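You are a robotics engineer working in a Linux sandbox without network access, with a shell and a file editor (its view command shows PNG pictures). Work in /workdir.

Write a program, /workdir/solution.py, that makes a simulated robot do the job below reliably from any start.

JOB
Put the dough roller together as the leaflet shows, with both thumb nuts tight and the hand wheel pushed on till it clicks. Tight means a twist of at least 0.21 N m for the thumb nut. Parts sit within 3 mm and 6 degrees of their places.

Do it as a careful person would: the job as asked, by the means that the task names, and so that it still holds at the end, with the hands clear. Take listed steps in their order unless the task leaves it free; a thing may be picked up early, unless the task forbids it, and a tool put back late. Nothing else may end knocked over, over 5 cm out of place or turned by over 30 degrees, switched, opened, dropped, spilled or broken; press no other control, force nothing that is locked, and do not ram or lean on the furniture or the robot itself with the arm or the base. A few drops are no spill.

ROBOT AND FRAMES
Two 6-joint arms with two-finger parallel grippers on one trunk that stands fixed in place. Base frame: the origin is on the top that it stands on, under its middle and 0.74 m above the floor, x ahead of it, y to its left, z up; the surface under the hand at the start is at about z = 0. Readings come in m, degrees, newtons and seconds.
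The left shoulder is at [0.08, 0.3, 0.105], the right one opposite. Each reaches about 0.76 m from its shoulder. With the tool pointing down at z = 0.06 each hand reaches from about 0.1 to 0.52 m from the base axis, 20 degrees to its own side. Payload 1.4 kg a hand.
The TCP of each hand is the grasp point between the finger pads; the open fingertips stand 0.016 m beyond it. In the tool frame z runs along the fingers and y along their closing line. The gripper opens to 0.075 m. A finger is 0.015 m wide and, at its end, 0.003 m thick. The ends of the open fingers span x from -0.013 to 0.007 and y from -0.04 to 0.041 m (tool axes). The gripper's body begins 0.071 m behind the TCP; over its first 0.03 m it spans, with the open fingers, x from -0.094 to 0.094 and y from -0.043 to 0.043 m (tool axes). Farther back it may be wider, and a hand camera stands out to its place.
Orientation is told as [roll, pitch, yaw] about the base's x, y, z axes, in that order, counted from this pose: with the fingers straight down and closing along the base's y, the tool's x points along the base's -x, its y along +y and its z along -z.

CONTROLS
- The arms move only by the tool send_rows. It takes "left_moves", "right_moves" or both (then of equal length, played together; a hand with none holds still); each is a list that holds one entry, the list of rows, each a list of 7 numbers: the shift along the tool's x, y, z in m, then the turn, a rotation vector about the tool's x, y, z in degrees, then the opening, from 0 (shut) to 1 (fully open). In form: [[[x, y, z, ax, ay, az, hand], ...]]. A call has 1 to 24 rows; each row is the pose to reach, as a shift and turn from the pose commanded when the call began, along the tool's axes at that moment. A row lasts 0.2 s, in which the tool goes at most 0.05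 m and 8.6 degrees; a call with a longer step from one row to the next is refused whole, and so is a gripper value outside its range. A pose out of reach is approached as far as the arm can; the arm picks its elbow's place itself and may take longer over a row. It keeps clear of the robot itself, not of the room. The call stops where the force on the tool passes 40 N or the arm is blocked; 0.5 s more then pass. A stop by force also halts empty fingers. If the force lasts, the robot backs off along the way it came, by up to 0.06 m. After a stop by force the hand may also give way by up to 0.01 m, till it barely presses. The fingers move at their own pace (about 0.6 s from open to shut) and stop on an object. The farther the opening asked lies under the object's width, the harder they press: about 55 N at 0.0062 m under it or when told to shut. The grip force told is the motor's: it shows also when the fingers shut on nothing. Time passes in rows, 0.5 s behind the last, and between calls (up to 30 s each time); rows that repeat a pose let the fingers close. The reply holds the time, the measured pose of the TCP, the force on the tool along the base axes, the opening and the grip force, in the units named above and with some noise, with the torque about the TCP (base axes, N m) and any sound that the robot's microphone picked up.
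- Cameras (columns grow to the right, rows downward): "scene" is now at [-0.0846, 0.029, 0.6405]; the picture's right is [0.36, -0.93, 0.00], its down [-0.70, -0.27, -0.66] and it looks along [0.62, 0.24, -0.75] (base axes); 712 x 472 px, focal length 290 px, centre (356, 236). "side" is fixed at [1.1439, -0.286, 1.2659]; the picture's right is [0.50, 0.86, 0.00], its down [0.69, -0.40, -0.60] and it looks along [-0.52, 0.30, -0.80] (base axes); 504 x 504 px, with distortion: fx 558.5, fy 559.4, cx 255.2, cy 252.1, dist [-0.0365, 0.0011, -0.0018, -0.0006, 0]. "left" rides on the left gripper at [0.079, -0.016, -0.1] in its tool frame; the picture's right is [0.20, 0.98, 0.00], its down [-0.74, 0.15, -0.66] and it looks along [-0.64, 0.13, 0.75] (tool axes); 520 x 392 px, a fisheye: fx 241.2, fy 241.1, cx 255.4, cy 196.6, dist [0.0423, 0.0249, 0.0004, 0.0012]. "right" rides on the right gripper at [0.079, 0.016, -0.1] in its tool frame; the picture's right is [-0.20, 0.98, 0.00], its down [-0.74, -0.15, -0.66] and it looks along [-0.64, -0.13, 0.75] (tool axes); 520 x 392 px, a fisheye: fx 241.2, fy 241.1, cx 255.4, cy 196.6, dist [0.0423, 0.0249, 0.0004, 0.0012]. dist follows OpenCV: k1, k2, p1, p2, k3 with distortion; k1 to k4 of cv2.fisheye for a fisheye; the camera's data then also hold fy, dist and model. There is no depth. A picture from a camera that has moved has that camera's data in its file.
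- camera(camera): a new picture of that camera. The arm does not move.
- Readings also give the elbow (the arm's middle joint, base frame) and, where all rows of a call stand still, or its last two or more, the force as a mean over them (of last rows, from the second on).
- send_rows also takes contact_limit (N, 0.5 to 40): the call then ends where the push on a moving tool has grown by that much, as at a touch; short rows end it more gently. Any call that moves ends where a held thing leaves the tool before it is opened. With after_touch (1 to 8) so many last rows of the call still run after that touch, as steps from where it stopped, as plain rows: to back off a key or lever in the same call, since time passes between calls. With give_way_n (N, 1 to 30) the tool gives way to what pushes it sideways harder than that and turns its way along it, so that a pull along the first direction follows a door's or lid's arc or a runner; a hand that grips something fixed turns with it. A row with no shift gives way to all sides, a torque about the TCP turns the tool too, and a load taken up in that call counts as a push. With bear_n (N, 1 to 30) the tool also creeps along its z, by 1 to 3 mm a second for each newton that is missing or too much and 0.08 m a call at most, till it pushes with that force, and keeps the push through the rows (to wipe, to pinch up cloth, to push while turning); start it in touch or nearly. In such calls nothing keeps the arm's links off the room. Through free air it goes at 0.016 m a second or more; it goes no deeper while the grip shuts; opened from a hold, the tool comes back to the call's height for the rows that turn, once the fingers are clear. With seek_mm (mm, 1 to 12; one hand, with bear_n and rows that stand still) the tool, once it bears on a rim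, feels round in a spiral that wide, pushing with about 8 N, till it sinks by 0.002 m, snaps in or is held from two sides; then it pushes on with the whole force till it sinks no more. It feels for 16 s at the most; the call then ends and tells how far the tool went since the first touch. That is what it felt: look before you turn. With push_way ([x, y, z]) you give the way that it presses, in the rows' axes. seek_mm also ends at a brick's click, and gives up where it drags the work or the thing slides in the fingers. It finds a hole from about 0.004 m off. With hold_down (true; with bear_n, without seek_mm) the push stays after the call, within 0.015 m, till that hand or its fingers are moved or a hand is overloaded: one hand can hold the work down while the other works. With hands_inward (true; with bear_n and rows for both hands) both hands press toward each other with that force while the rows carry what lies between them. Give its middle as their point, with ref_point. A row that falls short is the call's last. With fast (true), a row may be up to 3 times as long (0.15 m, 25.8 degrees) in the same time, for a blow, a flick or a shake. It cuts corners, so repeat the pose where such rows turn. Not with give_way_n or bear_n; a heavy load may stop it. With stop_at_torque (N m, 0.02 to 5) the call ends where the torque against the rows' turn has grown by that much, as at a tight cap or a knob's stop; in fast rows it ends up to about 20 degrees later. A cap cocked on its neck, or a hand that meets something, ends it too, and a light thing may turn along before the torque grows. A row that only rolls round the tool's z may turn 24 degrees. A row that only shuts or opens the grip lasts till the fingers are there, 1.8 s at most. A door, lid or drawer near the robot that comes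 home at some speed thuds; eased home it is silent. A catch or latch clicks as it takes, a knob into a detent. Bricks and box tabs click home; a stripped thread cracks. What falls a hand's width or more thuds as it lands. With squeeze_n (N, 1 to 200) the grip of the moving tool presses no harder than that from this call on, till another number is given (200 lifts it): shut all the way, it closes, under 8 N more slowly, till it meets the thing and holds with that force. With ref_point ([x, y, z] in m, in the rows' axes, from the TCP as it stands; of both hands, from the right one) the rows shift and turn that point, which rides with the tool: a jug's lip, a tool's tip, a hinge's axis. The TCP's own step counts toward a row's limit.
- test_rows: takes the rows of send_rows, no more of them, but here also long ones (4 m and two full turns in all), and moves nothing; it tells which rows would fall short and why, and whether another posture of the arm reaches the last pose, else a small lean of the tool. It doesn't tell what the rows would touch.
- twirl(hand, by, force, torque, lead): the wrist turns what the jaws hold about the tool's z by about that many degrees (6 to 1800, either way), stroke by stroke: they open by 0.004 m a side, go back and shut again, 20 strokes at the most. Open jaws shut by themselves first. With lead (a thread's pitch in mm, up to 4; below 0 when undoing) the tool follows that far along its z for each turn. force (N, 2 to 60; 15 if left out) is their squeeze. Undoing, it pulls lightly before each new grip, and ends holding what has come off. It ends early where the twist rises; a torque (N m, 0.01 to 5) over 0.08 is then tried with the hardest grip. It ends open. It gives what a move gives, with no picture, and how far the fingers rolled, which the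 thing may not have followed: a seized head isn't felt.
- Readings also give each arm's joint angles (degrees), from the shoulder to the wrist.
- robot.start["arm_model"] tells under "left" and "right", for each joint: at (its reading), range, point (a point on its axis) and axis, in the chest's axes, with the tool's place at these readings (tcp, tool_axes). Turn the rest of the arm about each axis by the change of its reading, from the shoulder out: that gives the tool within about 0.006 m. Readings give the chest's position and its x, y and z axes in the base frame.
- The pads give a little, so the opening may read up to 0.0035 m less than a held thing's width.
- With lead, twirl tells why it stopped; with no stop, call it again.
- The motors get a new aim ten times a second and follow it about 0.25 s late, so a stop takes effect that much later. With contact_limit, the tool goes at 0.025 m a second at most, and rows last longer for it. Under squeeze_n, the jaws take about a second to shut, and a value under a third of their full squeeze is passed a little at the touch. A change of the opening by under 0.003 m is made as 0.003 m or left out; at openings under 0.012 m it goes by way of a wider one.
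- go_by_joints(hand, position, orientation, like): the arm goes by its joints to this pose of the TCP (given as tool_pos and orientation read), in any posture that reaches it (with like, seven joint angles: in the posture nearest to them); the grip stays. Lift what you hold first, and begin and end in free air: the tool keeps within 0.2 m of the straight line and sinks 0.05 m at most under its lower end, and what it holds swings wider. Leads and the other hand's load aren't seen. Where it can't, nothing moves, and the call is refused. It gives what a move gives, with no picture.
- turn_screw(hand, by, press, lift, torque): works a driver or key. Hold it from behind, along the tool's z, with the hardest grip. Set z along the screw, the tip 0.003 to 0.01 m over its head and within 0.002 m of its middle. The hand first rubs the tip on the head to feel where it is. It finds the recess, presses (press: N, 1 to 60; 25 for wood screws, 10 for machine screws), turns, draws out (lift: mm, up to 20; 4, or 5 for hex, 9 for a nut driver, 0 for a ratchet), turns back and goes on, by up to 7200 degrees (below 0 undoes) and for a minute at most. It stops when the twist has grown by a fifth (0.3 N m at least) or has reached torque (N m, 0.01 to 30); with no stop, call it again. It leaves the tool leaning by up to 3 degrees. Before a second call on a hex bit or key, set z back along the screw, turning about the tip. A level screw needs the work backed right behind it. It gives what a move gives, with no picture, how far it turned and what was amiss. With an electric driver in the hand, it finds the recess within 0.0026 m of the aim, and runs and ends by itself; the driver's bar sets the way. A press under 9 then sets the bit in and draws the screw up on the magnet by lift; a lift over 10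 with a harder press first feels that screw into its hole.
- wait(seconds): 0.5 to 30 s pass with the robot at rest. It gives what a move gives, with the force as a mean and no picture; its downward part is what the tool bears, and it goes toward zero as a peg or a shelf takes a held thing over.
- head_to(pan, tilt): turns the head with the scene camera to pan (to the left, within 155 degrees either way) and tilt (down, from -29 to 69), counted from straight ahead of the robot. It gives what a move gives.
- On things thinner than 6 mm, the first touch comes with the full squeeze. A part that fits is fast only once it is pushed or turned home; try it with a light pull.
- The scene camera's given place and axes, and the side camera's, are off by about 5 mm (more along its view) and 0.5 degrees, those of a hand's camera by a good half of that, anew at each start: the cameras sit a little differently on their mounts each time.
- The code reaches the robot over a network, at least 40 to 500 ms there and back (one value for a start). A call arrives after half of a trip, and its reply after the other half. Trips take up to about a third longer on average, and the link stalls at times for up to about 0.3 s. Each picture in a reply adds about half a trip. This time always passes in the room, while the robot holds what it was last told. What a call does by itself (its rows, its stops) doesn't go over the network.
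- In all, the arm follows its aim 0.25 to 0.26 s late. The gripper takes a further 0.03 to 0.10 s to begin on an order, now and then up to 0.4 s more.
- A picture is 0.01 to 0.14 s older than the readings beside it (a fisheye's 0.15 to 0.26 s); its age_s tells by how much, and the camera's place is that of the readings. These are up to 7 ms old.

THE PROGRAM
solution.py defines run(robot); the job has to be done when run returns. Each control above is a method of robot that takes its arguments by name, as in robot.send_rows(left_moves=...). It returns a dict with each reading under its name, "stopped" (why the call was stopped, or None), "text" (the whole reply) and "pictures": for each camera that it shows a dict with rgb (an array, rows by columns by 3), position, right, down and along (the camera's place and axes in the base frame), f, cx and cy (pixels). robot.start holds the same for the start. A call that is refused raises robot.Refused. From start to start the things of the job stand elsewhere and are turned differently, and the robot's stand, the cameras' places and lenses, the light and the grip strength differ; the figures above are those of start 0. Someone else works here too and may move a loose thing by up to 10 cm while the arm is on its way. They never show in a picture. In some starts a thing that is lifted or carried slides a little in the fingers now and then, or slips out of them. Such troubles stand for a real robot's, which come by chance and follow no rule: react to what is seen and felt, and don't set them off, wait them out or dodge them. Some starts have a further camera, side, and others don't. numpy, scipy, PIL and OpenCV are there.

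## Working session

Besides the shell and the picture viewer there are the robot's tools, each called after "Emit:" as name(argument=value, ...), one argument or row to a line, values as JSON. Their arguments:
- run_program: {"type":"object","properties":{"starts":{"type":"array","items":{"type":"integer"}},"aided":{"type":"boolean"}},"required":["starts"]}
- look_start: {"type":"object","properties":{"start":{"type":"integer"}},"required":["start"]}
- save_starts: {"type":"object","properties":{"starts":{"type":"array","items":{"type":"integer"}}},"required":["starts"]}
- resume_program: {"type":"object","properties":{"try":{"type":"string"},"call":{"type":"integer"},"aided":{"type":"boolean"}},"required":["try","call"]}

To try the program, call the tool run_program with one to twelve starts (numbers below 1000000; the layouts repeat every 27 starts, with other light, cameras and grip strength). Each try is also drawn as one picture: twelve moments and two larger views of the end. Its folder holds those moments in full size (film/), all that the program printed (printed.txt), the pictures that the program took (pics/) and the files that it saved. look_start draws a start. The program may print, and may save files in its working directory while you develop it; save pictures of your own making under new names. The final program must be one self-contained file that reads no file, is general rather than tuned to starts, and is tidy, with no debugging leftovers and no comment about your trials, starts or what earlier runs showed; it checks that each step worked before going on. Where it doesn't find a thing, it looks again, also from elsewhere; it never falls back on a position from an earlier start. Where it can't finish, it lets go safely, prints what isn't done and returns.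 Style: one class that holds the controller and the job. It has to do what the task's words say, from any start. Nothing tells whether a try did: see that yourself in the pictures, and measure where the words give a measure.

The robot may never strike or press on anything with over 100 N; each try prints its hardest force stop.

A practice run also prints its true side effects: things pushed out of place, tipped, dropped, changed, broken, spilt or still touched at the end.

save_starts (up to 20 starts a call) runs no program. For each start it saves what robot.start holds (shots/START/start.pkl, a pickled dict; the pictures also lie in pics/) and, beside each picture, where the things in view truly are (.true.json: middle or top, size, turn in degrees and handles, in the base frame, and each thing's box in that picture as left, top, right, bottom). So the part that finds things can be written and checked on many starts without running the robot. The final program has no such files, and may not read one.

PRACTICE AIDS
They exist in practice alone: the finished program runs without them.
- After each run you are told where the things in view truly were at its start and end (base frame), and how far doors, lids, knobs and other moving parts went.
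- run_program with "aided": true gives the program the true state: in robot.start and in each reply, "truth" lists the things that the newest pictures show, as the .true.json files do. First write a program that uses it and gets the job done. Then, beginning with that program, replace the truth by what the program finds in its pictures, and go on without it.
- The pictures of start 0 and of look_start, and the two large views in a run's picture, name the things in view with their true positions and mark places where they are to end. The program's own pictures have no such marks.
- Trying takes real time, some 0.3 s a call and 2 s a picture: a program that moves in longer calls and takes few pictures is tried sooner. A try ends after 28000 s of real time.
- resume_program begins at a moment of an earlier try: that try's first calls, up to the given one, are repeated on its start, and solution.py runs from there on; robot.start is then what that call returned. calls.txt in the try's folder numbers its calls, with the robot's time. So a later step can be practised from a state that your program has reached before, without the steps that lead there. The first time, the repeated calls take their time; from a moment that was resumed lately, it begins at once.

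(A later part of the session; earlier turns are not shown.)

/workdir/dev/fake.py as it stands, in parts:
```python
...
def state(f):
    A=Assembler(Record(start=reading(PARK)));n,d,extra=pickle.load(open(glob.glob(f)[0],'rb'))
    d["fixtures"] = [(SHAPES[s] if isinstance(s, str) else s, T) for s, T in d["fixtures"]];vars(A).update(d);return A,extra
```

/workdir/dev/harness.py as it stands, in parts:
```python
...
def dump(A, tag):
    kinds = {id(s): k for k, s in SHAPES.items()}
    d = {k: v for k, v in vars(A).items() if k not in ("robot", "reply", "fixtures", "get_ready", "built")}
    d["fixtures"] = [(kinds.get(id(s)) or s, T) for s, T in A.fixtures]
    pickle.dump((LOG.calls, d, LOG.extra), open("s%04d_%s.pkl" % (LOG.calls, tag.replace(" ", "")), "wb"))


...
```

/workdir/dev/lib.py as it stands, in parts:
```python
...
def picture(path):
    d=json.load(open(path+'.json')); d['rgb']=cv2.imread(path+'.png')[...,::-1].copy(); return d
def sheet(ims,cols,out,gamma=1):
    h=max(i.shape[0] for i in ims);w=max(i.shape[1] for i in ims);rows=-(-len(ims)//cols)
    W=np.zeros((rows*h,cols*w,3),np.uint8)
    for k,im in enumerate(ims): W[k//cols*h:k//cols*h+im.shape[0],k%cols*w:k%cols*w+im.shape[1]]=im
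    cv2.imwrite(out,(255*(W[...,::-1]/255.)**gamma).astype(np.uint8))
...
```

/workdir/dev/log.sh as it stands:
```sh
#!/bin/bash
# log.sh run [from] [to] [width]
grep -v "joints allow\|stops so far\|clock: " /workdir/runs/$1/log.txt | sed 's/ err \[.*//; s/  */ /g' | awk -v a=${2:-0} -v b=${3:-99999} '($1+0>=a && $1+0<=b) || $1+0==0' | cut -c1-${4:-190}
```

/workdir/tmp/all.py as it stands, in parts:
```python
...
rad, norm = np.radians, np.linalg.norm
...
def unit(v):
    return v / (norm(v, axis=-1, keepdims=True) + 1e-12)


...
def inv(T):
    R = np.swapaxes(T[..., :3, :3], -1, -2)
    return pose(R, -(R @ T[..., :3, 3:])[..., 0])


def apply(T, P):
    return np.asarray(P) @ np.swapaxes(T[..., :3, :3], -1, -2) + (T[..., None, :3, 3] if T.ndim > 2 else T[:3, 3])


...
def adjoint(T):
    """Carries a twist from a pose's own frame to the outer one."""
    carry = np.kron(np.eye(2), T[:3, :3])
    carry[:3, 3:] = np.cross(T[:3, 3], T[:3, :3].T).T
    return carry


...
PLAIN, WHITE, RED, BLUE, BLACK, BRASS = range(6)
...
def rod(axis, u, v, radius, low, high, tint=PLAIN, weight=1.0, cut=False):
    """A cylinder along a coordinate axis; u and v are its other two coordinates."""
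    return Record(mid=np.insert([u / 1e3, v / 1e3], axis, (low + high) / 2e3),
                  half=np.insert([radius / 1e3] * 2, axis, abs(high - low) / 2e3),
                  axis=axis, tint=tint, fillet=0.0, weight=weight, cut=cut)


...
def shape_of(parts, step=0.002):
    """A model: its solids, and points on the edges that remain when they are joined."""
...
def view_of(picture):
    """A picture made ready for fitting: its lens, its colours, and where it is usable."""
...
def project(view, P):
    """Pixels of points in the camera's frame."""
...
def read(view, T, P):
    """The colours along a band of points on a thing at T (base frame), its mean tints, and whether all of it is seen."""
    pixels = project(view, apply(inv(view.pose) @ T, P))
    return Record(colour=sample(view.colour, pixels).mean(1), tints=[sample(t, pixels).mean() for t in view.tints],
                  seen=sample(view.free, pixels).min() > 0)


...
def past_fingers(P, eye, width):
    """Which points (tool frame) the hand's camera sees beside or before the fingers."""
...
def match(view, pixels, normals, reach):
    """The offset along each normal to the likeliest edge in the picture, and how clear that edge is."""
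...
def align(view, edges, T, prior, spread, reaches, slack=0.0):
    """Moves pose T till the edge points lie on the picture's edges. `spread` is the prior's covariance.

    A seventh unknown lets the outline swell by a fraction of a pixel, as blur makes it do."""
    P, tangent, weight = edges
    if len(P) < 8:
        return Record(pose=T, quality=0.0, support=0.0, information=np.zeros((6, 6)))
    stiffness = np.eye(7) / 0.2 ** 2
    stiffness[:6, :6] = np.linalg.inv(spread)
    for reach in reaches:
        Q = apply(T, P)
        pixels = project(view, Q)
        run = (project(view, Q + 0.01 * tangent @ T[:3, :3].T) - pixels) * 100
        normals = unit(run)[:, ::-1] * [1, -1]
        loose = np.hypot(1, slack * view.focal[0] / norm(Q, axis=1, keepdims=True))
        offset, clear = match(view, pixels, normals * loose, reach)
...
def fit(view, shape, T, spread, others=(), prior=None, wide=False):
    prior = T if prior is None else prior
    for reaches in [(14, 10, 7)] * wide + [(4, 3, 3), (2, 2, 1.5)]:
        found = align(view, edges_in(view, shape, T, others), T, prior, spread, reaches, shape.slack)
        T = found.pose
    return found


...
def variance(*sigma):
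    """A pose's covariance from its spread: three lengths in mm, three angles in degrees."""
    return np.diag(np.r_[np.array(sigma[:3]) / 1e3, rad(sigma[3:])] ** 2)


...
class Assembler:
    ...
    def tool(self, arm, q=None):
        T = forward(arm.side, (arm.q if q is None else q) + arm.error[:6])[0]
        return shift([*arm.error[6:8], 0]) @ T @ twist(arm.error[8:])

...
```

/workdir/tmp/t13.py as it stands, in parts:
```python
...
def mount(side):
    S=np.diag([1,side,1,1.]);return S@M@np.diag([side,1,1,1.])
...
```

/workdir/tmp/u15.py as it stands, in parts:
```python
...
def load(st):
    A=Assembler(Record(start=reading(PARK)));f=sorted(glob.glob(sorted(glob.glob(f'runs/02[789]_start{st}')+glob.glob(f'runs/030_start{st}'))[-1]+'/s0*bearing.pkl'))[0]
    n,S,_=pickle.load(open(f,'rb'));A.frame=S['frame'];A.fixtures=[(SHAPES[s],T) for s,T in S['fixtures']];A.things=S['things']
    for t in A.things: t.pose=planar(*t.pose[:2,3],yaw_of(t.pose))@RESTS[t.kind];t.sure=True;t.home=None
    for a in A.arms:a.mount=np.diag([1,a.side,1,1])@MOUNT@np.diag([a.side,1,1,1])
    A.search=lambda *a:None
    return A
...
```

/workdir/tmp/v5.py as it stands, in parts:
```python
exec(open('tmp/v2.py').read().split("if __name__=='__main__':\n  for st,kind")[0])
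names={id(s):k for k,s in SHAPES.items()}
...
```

View /workdir/tmp/m.png

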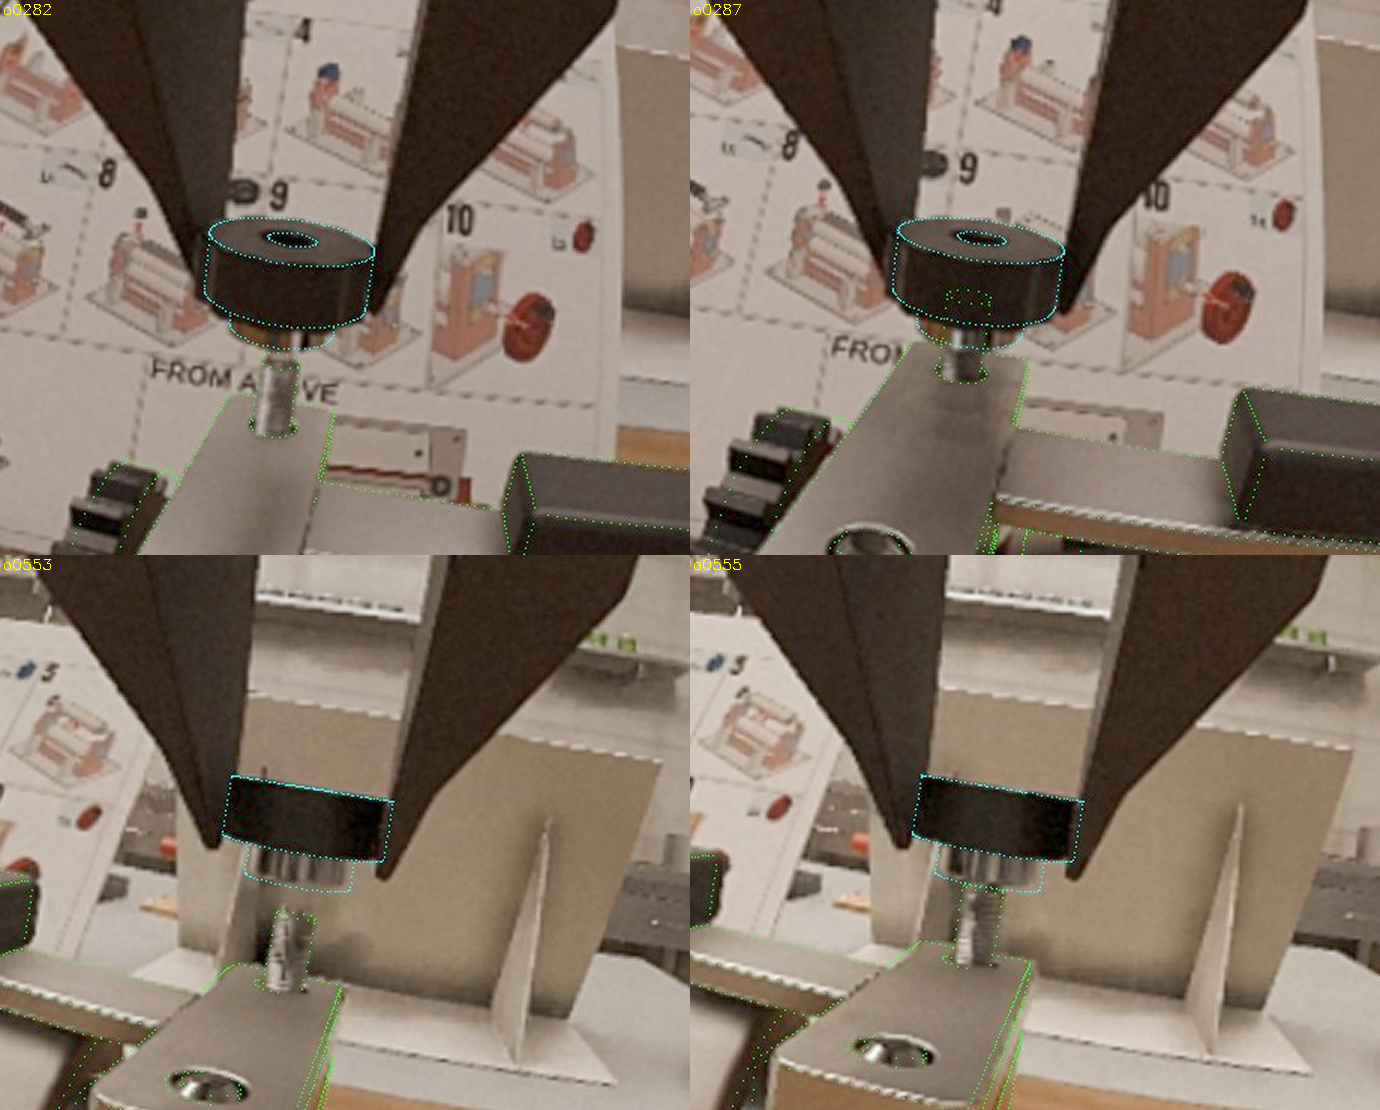

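View /workdir/tmp/m2.png

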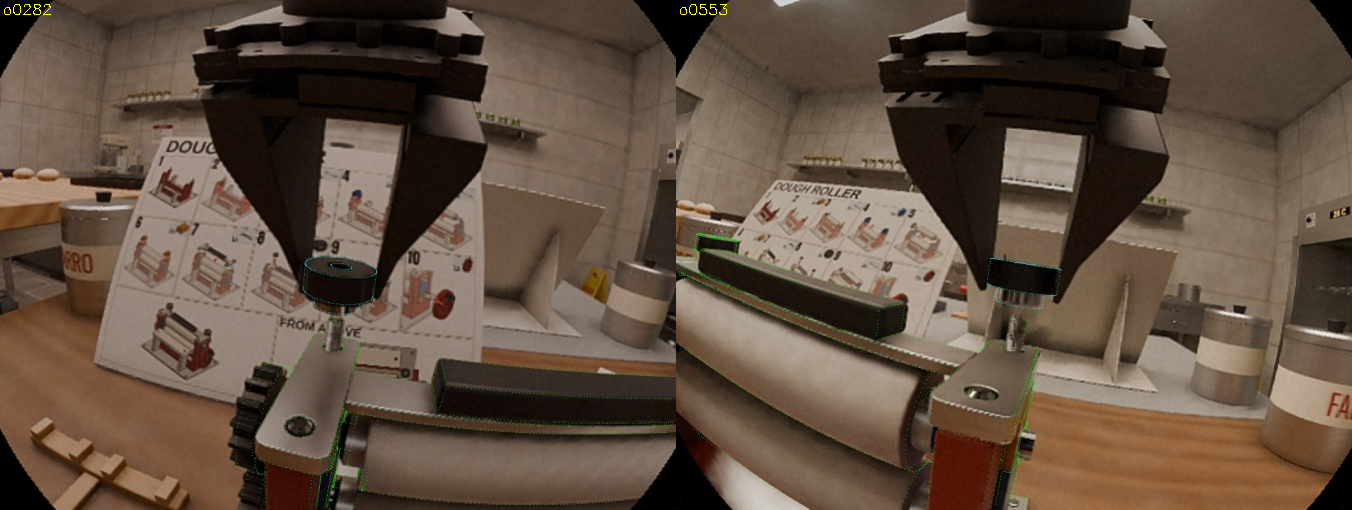

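```bash
cd /workdir && for s in 32 33 36 37 38 42 43 44 45 53; do echo "== $s"; dev/log.sh 031_start$s 0 9999 130 | awk '/===== nut/{p=1} /===== plate/{p=0} p' | grep -A1 "put_in\|let_down [TF]" | grep "route\|let_down [TF]" ; done; grep -n "nut" tmp/b7.py | head
```

```text
== 32
 568 route left 2 to [14. -9. 94. 73. -1. 7.]
 585 let_down True at [ 2.22 0.55 6.48 0.57 -1. -0.4 ] F [-1. -1. -1.] w 30.3
 731 route left 2 to [-27. 14. 68. 81. 6. -13.]
 743 let_down True at [ 0.29 -0.63 6.59 1.55 1.61 -0.43] F [-0. 1. 0.] w 30.3
== 33
 321 route left 2 to [-9. 1. 91. 43. 1. -2.]
 340 let_down False at [ 6.23 0.1 6.54 -0.19 0.36 0.72] F [-1. 0. -4.] w 30.2
 350 let_down False at [5.39 0.39 6.89 0.02 0.11 0.74] F [-0. 0. -2.] w 30.2
 367 let_down True at [ 0.21 1.28 6.85 0.29 -0.57 0.29] F [-2. 1. 0.] w 30.2
 523 route right 1 to [ 41. 47. 18. 85. -14. 25.]
 538 let_down True at [-1.84 0.44 8.55 -0.22 1.58 0.19] F [-1. -1. -0.] w 29.9
== 36
 338 route left 2 to [-1. 17. 64. 80. 1. -6.]
 348 let_down True at [ 0.01 0.57 6.87 0.39 1.08 -0.2 ] F [-3. 1. -1.] w 30.3
 511 route left 2 to [-36. 32. 46. 78. 20. -36.]
 531 let_down True at [-0.63 0.43 7.95 0.03 0.83 0.54] F [-2. 3. -1.] w 30.0
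== 37
 309 route left 2 to [-11. -16. 112. 30. 14. -9.]
 320 let_down False at [ 4.37 0.03 8.24 0.09 -2.97 -0.03] F [-0. 0. -1.] w 30.2
 334 let_down False at [ 4.5 -0.01 8.22 0.11 -3. -0.25] F [ 0. -0. -1.] w 30.2
 346 let_down False at [ 5.07 -0.74 8.3 0.39 -3.18 -0.04] F [-0. -0. -2.] w 30.2
 358 let_down True at [ 1.37 -0.78 8.59 -0.29 -0.55 -0.05] F [-1. -0. -2.] w 30.2
 544 route left 3 to [-47. 15. 78. 44. 40. -36.]
 558 let_down False at [ 2.27 -1.5 16.49 -0.56 -1.83 0.23] F [-1. -0. 1.] w 30.2
 571 let_down False at [ 3.14 -2.41 16.83 -1.27 -1.59 0.31] F [ 2. -4. 3.] w 30.2
 585 let_down False at [ 3.13 -1.83 16.58 -0.99 -1.92 0.37] F [-1. 1. 0.] w 30.2
 602 let_down False at [ 3.88 -3.26 16.53 -0.89 -1.74 0.24] F [ 1. -3. 3.] w 30.2
 615 let_down False at [ 3.7 -2.48 16.5 -0.6 -2.11 0.44] F [ 1. -3. 3.] w 30.2
 632 route left 2 to [-31. 11. 83. 38. -16. 18.]
 642 let_down True at [ 0.97 0.45 7.52 0.37 -0.6 0.29] F [0. 2. 2.] w 30.2
== 38
 307 route left 2 to [13. -8. 95. 62. 1. -2.]
 318 let_down True at [ 3.13 0.53 6.2 -0.38 0.11 -0.38] F [-3. -1. 1.] w 30.3
 474 route left 2 to [-26. 20. 61. 81. 16. -39.]
 486 let_down True at [ 2.57 0.82 5.71 -0.1 -0.44 0.54] F [-4. 2. -4.] w 30.0
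== 42
 277 route left 2 to [ 2. 8. 79. 55. -1. 4.]
 287 let_down False at [ 8.01 -0.33 6.07 -0.01 -0.1 -0.19] F [4. 1. 2.] w 29.9
 304 let_down False at [ 4.6 0.31 7.04 -0.14 0.14 -0.01] F [ 2. -0. -1.] w 29.9
 323 let_down True at [ 3.7 0.06 6.68 -0.04 0.65 -0.05] F [ 0. -0. -4.] w 29.9
 455 route left 2 to [-36. 9. 85. 41. 26. -24.]
 467 let_down True at [1.67 0.4 7.38 0.36 1.25 0.31] F [-1. 1. 0.] w 31.0
== 43
 379 route left 2 to [-13. -6. 103. 30. 6. -4.]
 396 let_down False at [ 5.61 -1.79 8.43 -0.37 -3.12 0.19] F [-0. 1. -2.] w 30.7
 407 let_down False at [ 4.79 -2.05 8.28 -0.12 -2.94 0.21] F [ 1. -0. 0.] w 30.7
 422 let_down True at [ 1.65 -1.39 7.01 0.59 2.08 -0.38] F [-3. 1. 1.] w 30.5
 578 route right 2 to [ 41. 34. 42. 73. -15. 25.]
 595 let_down True at [-1.43 -0.22 8.12 -0.43 1.25 0.38] F [-1. 0. 0.] w 30.7
== 44
 327 route left 2 to [-18. 25. 53. 78. 4. -8.]
 343 let_down False at [ 4.03 -0.68 5.86 -0.12 -1.7 0.2 ] F [-1. 0. -2.] w 30.8
 356 let_down True at [ 3.73 -0.61 5.74 0.03 -1.02 0.17] F [-0. 1. -2.] w 30.8
 493 route right 2 to [35. 27. 52. 75. -8. 26.]
 505 let_down True at [ 3.34 0.44 6.74 -0.17 1.57 -0.47] F [-0. 0. -2.] w 30.5
== 45
 281 route left 2 to [-7. 23. 56. 79. 4. -4.]
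 295 let_down True at [ 1.95 0.58 6.2 -0.24 -1.32 0.38] F [ 1. 1. -2.] w 30.8
 476 route right 1 to [ 43. 47. 17. 81. -11. 22.]
 489 let_down True at [-0.84 0.43 7.31 -0.09 0.87 0.38] F [-9. -8. -9.] w 30.4
== 53
 321 route left 1 to [-19. -1. 87. 63. 1. -9.]
 332 let_down False at [ 4. -0.62 6.35 -0.58 0.32 0.53] F [-2. 2. 0.] w 30.4
 341 let_down True at [ 2.65 -0.49 7.17 -0.44 0.25 0.02] F [-1. 2. -3.] w 30.4
 484 route right 5 to [ 49. 16. 65. 78. -19. 39.]
 502 let_down True at [ 2.98 -0.09 5.95 2.14 0.39 0.31] F [-0. 2. 5.] w 30.7
16:    nut=[rod(2,0,0,p.nR,p.n0,p.n1,weight=.4),rod(2,0,0,10.3,0,p.n0,weight=.3),rod(2,0,0,p.ni,0,p.n1,cut=True)]
19:    parts+=[(br,(0,0,p.H))]+[(nut,(p.sx,s*C,p.H+p.bt)) for s in (1,-1)]+[(pl,(s*p.qx,0,p.ph)) for s in (1,-1)]
60:  ims=[marks(L.view,make(P,L.nf),L.T,L.others) for L in obs if L.run=='027_start25' and (L.nf,L.held) in ((9,'nut'),(10,'nut'),(11,'plate'),(12,'plate'))];sheet(ims,2,'tmp/m.jpg')
```

```bash
cd /workdir && cat >> dev/fake.py <<'E'
def shots_of(run):
    "call number -> picture path"
    calls=[int(l.split()[0]) for l in open(f'/workdir/runs/{run}/calls.txt') if 'camera' in l and l.split()[0].isdigit()]
    pics=sorted((f[:-4] for f in glob.glob(f'/workdir/runs/{run}/pics/*.png') if '/000_' not in f),key=lambda f:int(f.split('/')[-1].split('_')[0]))
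    assert len(calls)==len(pics),(len(calls),len(pics))
    return dict(zip(calls,pics))
E
cat > tmp/w4.py <<'E'
exec(open('/workdir/dev/fake.py').read())
import re
cases=[]
for f in sorted(glob.glob('runs/03[1-9]_start*/log.txt')):
    run=f.split('/')[1];kind=None;got={}
    for l in open(f):
        m=re.match(r'\s*(\d+)\s+===== (\w+)',l)
        if m: kind=m[2]
        m=re.match(r'\s*(\d+)\s+put_in',l)
        if m: put=int(m[1])
        m=re.match(r'\s*(\d+)\s+let_down \w+ at \[(.*?)\].* w (.*)',l)
        if m and kind=='nut':
            d=np.array(m[2].split(),float)
            if d[2]<10: got.setdefault(put,[]).append((int(m[1]),d[:3]/1e3,float(m[3])/1e3))
    if not got: continue
    S=shots_of(run);D=pickle.load(open(f'runs/{run}/data.pkl','rb'))
    for put,rows in got.items():
        A,extra=state(f'runs/{run}/s{put:04d}_put.pkl');arm=A.arms[extra[0]=='right'];tr=[]
        for n,d,w in rows:
            e=next(e for e in D if e[0]>n)
            if e[3] is None: e=[e for e in D if e[0]<n][-1];q=e[5]
            else: q=e[4]
            g=inv(arm.mount)@e[3];R=A.frame[:3,:3].T@(A.tool(arm,q)@arm.mount)[:3,:3];ray=R@unit(g[:3,3])
            tr.append(norm(g[:3,3])-d[:2]@ray[:2]/(ray[:2]@ray[:2]))
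        ns=[n for n in S if put<n<=rows[-1][0]]
        cases.append(Record(run=run,put=put,mount=arm.mount,side=arm.side,prior=arm.held.grip,last=e[3],true=np.mean(tr),w=w,pics=[S[n] for n in ns],el=-np.degrees(np.arcsin(ray[2]))))
        print(run,put,'el %.0f'%cases[-1].el,'true',np.round(np.array(tr)*1e3,1),'prior %.1f'%(1e3*norm((inv(arm.mount)@arm.held.grip)[:3,3])),'last %.1f'%(1e3*norm(g[:3,3])),w)
pickle.dump(cases,open('tmp/nuts.pkl','wb'))
E
python3 tmp/w4.py
```

```text
031_start32 568 el 35 true [142.6] prior 145.0 last 145.4 0.0303
031_start32 731 el 42 true [145.] prior 145.0 last 145.6 0.0303
031_start33 321 el 7 true [136.3 136.1 136.5] prior 145.3 last 136.9 0.030199999999999998
031_start33 523 el 28 true [141.9] prior 139.7 last 140.0 0.0299
031_start36 338 el 40 true [147.] prior 147.2 last 147.1 0.0303
031_start36 511 el 26 true [144.3] prior 144.2 last 143.7 0.03
031_start37 309 el 7 true [133.8 133.7 133.6 135.8] prior 141.7 last 137.1 0.030199999999999998
031_start37 632 el 8 true [138.5] prior 140.1 last 138.8 0.030199999999999998
031_start38 307 el 29 true [143.2] prior 147.9 last 146.8 0.0303
031_start38 474 el 36 true [144.4] prior 147.9 last 147.7 0.03
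031_start42 277 el 20 true [133.3 133.  133. ] prior 144.6 last 136.9 0.0299
031_start42 455 el 9 true [135.8] prior 140.5 last 137.5 0.031
031_start43 379 el 10 true [133.2 133.4 134.6] prior 140.2 last 136.1 0.0305
031_start43 578 el 25 true [147.8] prior 146.5 last 146.2 0.030699999999999998
031_start44 327 el 38 true [140.1 140.8] prior 144.2 last 145.4 0.0308
031_start44 493 el 28 true [144.] prior 148.2 last 147.8 0.0305
031_start45 281 el 35 true [140.1] prior 143.0 last 142.5 0.0308
031_start45 476 el 27 true [141.7] prior 141.9 last 140.9 0.0304
031_start53 321 el 27 true [134.1 134.9] prior 141.5 last 137.7 0.0304
031_start53 484 el 36 true [135.9] prior 139.8 last 139.4 0.030699999999999998
```

```bash
cd /workdir && cat > tmp/w5.py <<'E'
exec(open('/workdir/dev/fake.py').read())
import inspect as I
np.set_printoptions(precision=1)
cases=pickle.load(open('tmp/nuts.pkl','rb'))
src=I.getsource(align)
def views(c):
    out=[]
    for p in (c.pics[0],c.pics[1],c.pics[-1]):
        v=view_of(picture(p));v.sees=lambda P,c=c:past_fingers(apply(c.mount,P),c.mount[:3,3],c.w);out.append(v)
    return out
for c in cases: c.views=views(c)
def test(name,shape,sw=.2):
    exec(src.replace('0.2 ** 2','%g ** 2'%sw),globals())
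    E=[];S=[];Q=[]
    for c in cases:
        e=[]
        for v in c.views:
            T=inv(c.mount)@c.last;carry=adjoint(inv(c.last))
            for k in range(3): f=fit(v,shape,T,carry@variance(10,3,10,1.5,4,1.5)@carry.T);T=f.pose
            e.append(1e3*(norm(T[:3,3])-c.true));Q.append(f.quality)
        E.append(e)
    E=np.array(E);print(name,'mean %.1f sd %.1f within %.1f q %.2f'%(E.mean(),E.std(),E.std(1).mean(),np.mean(Q)),E.mean(1))
def nut(R=15.7,a=6.7,b=18,r=10.3,h=4.6,w=.4,wb=.3): return shape_of([rod(2,0,0,R,a,b,BLACK,w),rod(2,0,0,r,0,a,weight=wb),rod(2,0,0,h,0,b,cut=True)],.001)
if __name__=='__main__':
    print(np.array([c.el for c in cases]).round())
    test('now',nut())
    test('nosw',nut(),.01)
    test('R15.3 nosw',nut(15.3),.01)
    test('R15.3',nut(15.3))
    ims=[]
    for c in cases[:20]:
        v=c.views[1];u=project(v,apply(inv(c.mount)@c.last,[[0,0,.01]]))[0].round().astype(int)
        ims.append(cv2.resize(v.rgb[u[1]-33:u[1]+33,u[0]-36:u[0]+36][::-1,::-1],None,fx=4,fy=4,interpolation=cv2.INTER_CUBIC))
    sheet(ims,5,'tmp/m.png',.6)
E
python3 tmp/w5.py
```

```text
[35. 42.  7. 28. 40. 26.  7.  8. 29. 36. 20.  9. 10. 25. 38. 28. 35. 27. 27. 36.]
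now mean 0.9 sd 3.4 within 1.4 q 0.70 [ 1.4  2.9 -1.2  3.4  0.9  1.2 -3.3 -4.7  1.   2.9 -2.2 -2.3 -1.8 -1.6  5.3  5.9  0.9 -0.   2.4  6.4]
nosw mean 0.9 sd 3.5 within 1.5 q 0.70 [ 1.5  3.1 -1.6  3.4  1.8  1.1 -3.3 -4.9  0.9  2.9 -2.2 -2.1 -1.8 -1.6  5.3  6.   0.9 -0.1  2.5  6.3]
R15.3 nosw mean -1.4 sd 2.9 within 1.3 q 0.71 [ 0.8  1.2 -1.5  1.1 -1.5 -2.1 -3.8 -5.6 -3.  -0.6 -3.5 -3.3 -4.  -3.5  1.3  3.9 -4.4 -0.3 -1.8  2.2]
R15.3 mean -1.6 sd 3.0 within 1.2 q 0.71 [-0.4  1.  -1.2  0.8 -1.5 -2.1 -3.7 -7.9 -3.2 -0.6 -3.5 -2.9 -3.8 -3.6  1.4  3.9 -4.5 -0.4 -1.9  2.1]
```

View /workdir/tmp/m.png

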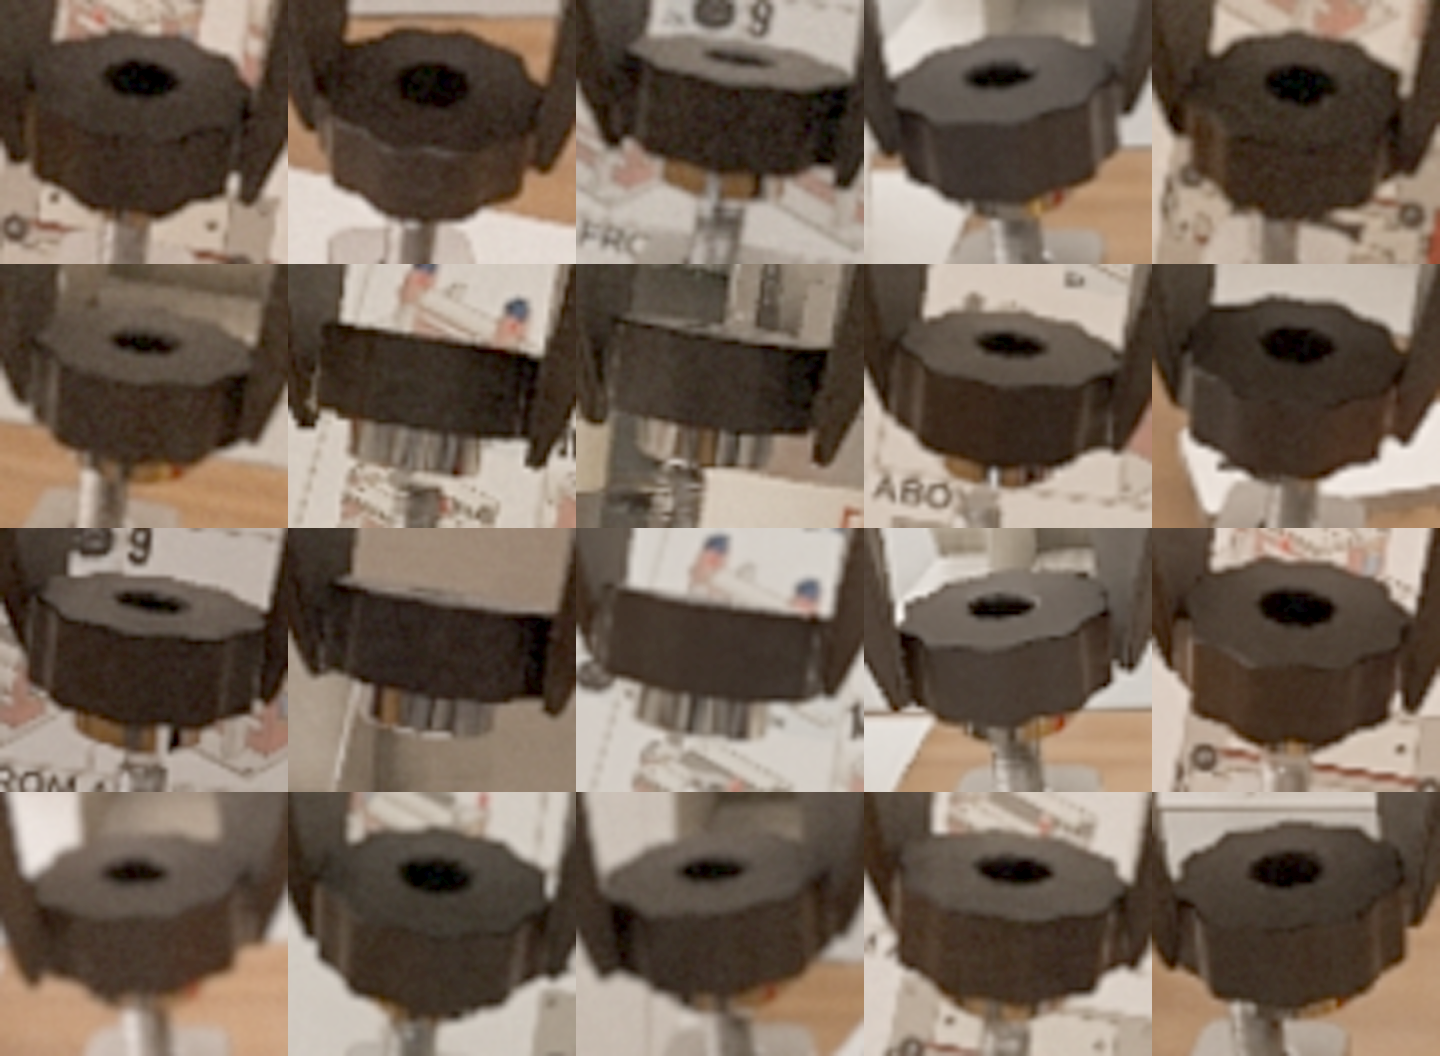

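```bash
cd /workdir && cat > tmp/w6.py <<'E'
__name__='x'
exec(open('/workdir/tmp/w5.py').read())
for R in (15.0,15.2,15.4):
  for a in (6.3,6.0,5.7):
    test(f'R{R} a{a}',nut(R,a,18,10.3,4.6,1,.5))
for r in (10,11): test(f'r{r}',nut(15.2,6,18,r,4.6,1,.5))
for h in (4.2,5): test(f'h{h}',nut(15.2,6,18,10.3,h,1,.5))
E
python3 tmp/w6.py | cut -c1-170
```

```text
R15.0 a6.3 mean -0.6 sd 2.1 within 0.9 q 0.75 [-0.2 -0.3  1.4 -0.8 -2.3  0.1  0.4 -4.1 -1.9 -0.4 -1.1 -0.6  1.2 -2.8  1.2  2.5 -4.6 -0.1  0.8  0.4]
R15.0 a6.0 mean 2.0 sd 2.1 within 0.9 q 0.76 [ 2.5  0.9  5.2  2.5 -1.7  2.3  3.   0.6  0.9  2.   1.8  1.4  4.5 -0.3  2.8  5.1 -1.9  2.   3.5  2.2]
R15.0 a5.7 mean 4.0 sd 2.5 within 0.7 q 0.78 [ 3.   2.3  9.6  3.4 -1.6  4.3  5.2  2.9  2.6  3.4  5.5  5.1  6.3  2.5  4.2  6.8  0.4  3.3  5.5  4.9]
R15.2 a6.3 mean 0.5 sd 2.2 within 0.9 q 0.75 [ 1.1  0.5  1.9  2.1 -1.1  0.9  0.6 -3.8 -1.   1.4  0.3 -0.4  1.2 -1.8  2.1  4.3 -3.5  1.1  2.2  1.9]
R15.2 a6.0 mean 2.7 sd 2.1 within 0.9 q 0.78 [ 1.5  2.1  5.4  3.  -0.2  2.9  3.3  0.5  1.7  3.7  2.4  2.1  4.5  1.4  4.1  5.8 -1.3  3.   4.5  3.3]
R15.2 a5.7 mean 4.5 sd 2.2 within 0.8 q 0.79 [3.2 2.7 9.7 3.7 0.5 4.9 5.6 3.  3.4 4.8 5.4 5.8 6.2 3.6 4.4 7.3 1.6 4.3 5.4 5.3]
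R15.4 a6.3 mean 1.4 sd 2.2 within 0.8 q 0.75 [ 0.7  1.7  2.5  2.9  0.9  1.9  1.  -4.   0.4  2.6  1.1 -0.1  1.3 -0.8  3.3  4.9 -2.1  1.9  2.5  5.2]
R15.4 a6.0 mean 3.5 sd 1.8 within 0.8 q 0.78 [ 2.9  2.6  5.6  3.7  1.8  3.6  3.6  1.   2.9  5.   3.3  2.2  4.5  3.2  4.7  6.3 -0.4  3.7  5.1  5.4]
R15.4 a5.7 mean 5.2 sd 1.8 within 0.7 q 0.80 [4.9 3.5 9.7 4.3 3.2 5.3 5.8 3.3 3.5 6.6 5.1 6.2 6.2 4.1 4.8 7.7 3.2 4.8 6.1 5.8]
r10 mean 2.8 sd 1.8 within 0.7 q 0.79 [ 3.4  1.3  5.4  2.6  0.5  3.   3.3  0.9  1.7  4.   2.6  2.1  4.3  1.9  3.5  5.7 -0.6  2.9  4.2  3.9]
r11 mean 2.3 sd 2.1 within 0.9 q 0.76 [ 1.4  2.5  4.2  2.9  0.1  2.9  3.4 -0.   0.1  3.   1.2  2.3  4.7  0.4  3.1  5.5 -1.5  2.7  3.8  2.7]
h4.2 mean 2.8 sd 1.9 within 0.9 q 0.76 [ 1.1  2.   5.4  3.1  0.4  2.9  3.3  0.4  1.7  4.2  2.2  2.1  4.3  1.5  4.1  6.1 -0.1  3.   4.5  3.7]
h5 mean 2.3 sd 2.2 within 0.9 q 0.80 [-0.5  1.2  5.3  3.  -1.1  3.1  3.3  0.7  1.6  1.1  2.1  2.2  4.4  1.   3.4  5.6 -1.3  2.7  4.5  4.1]
```

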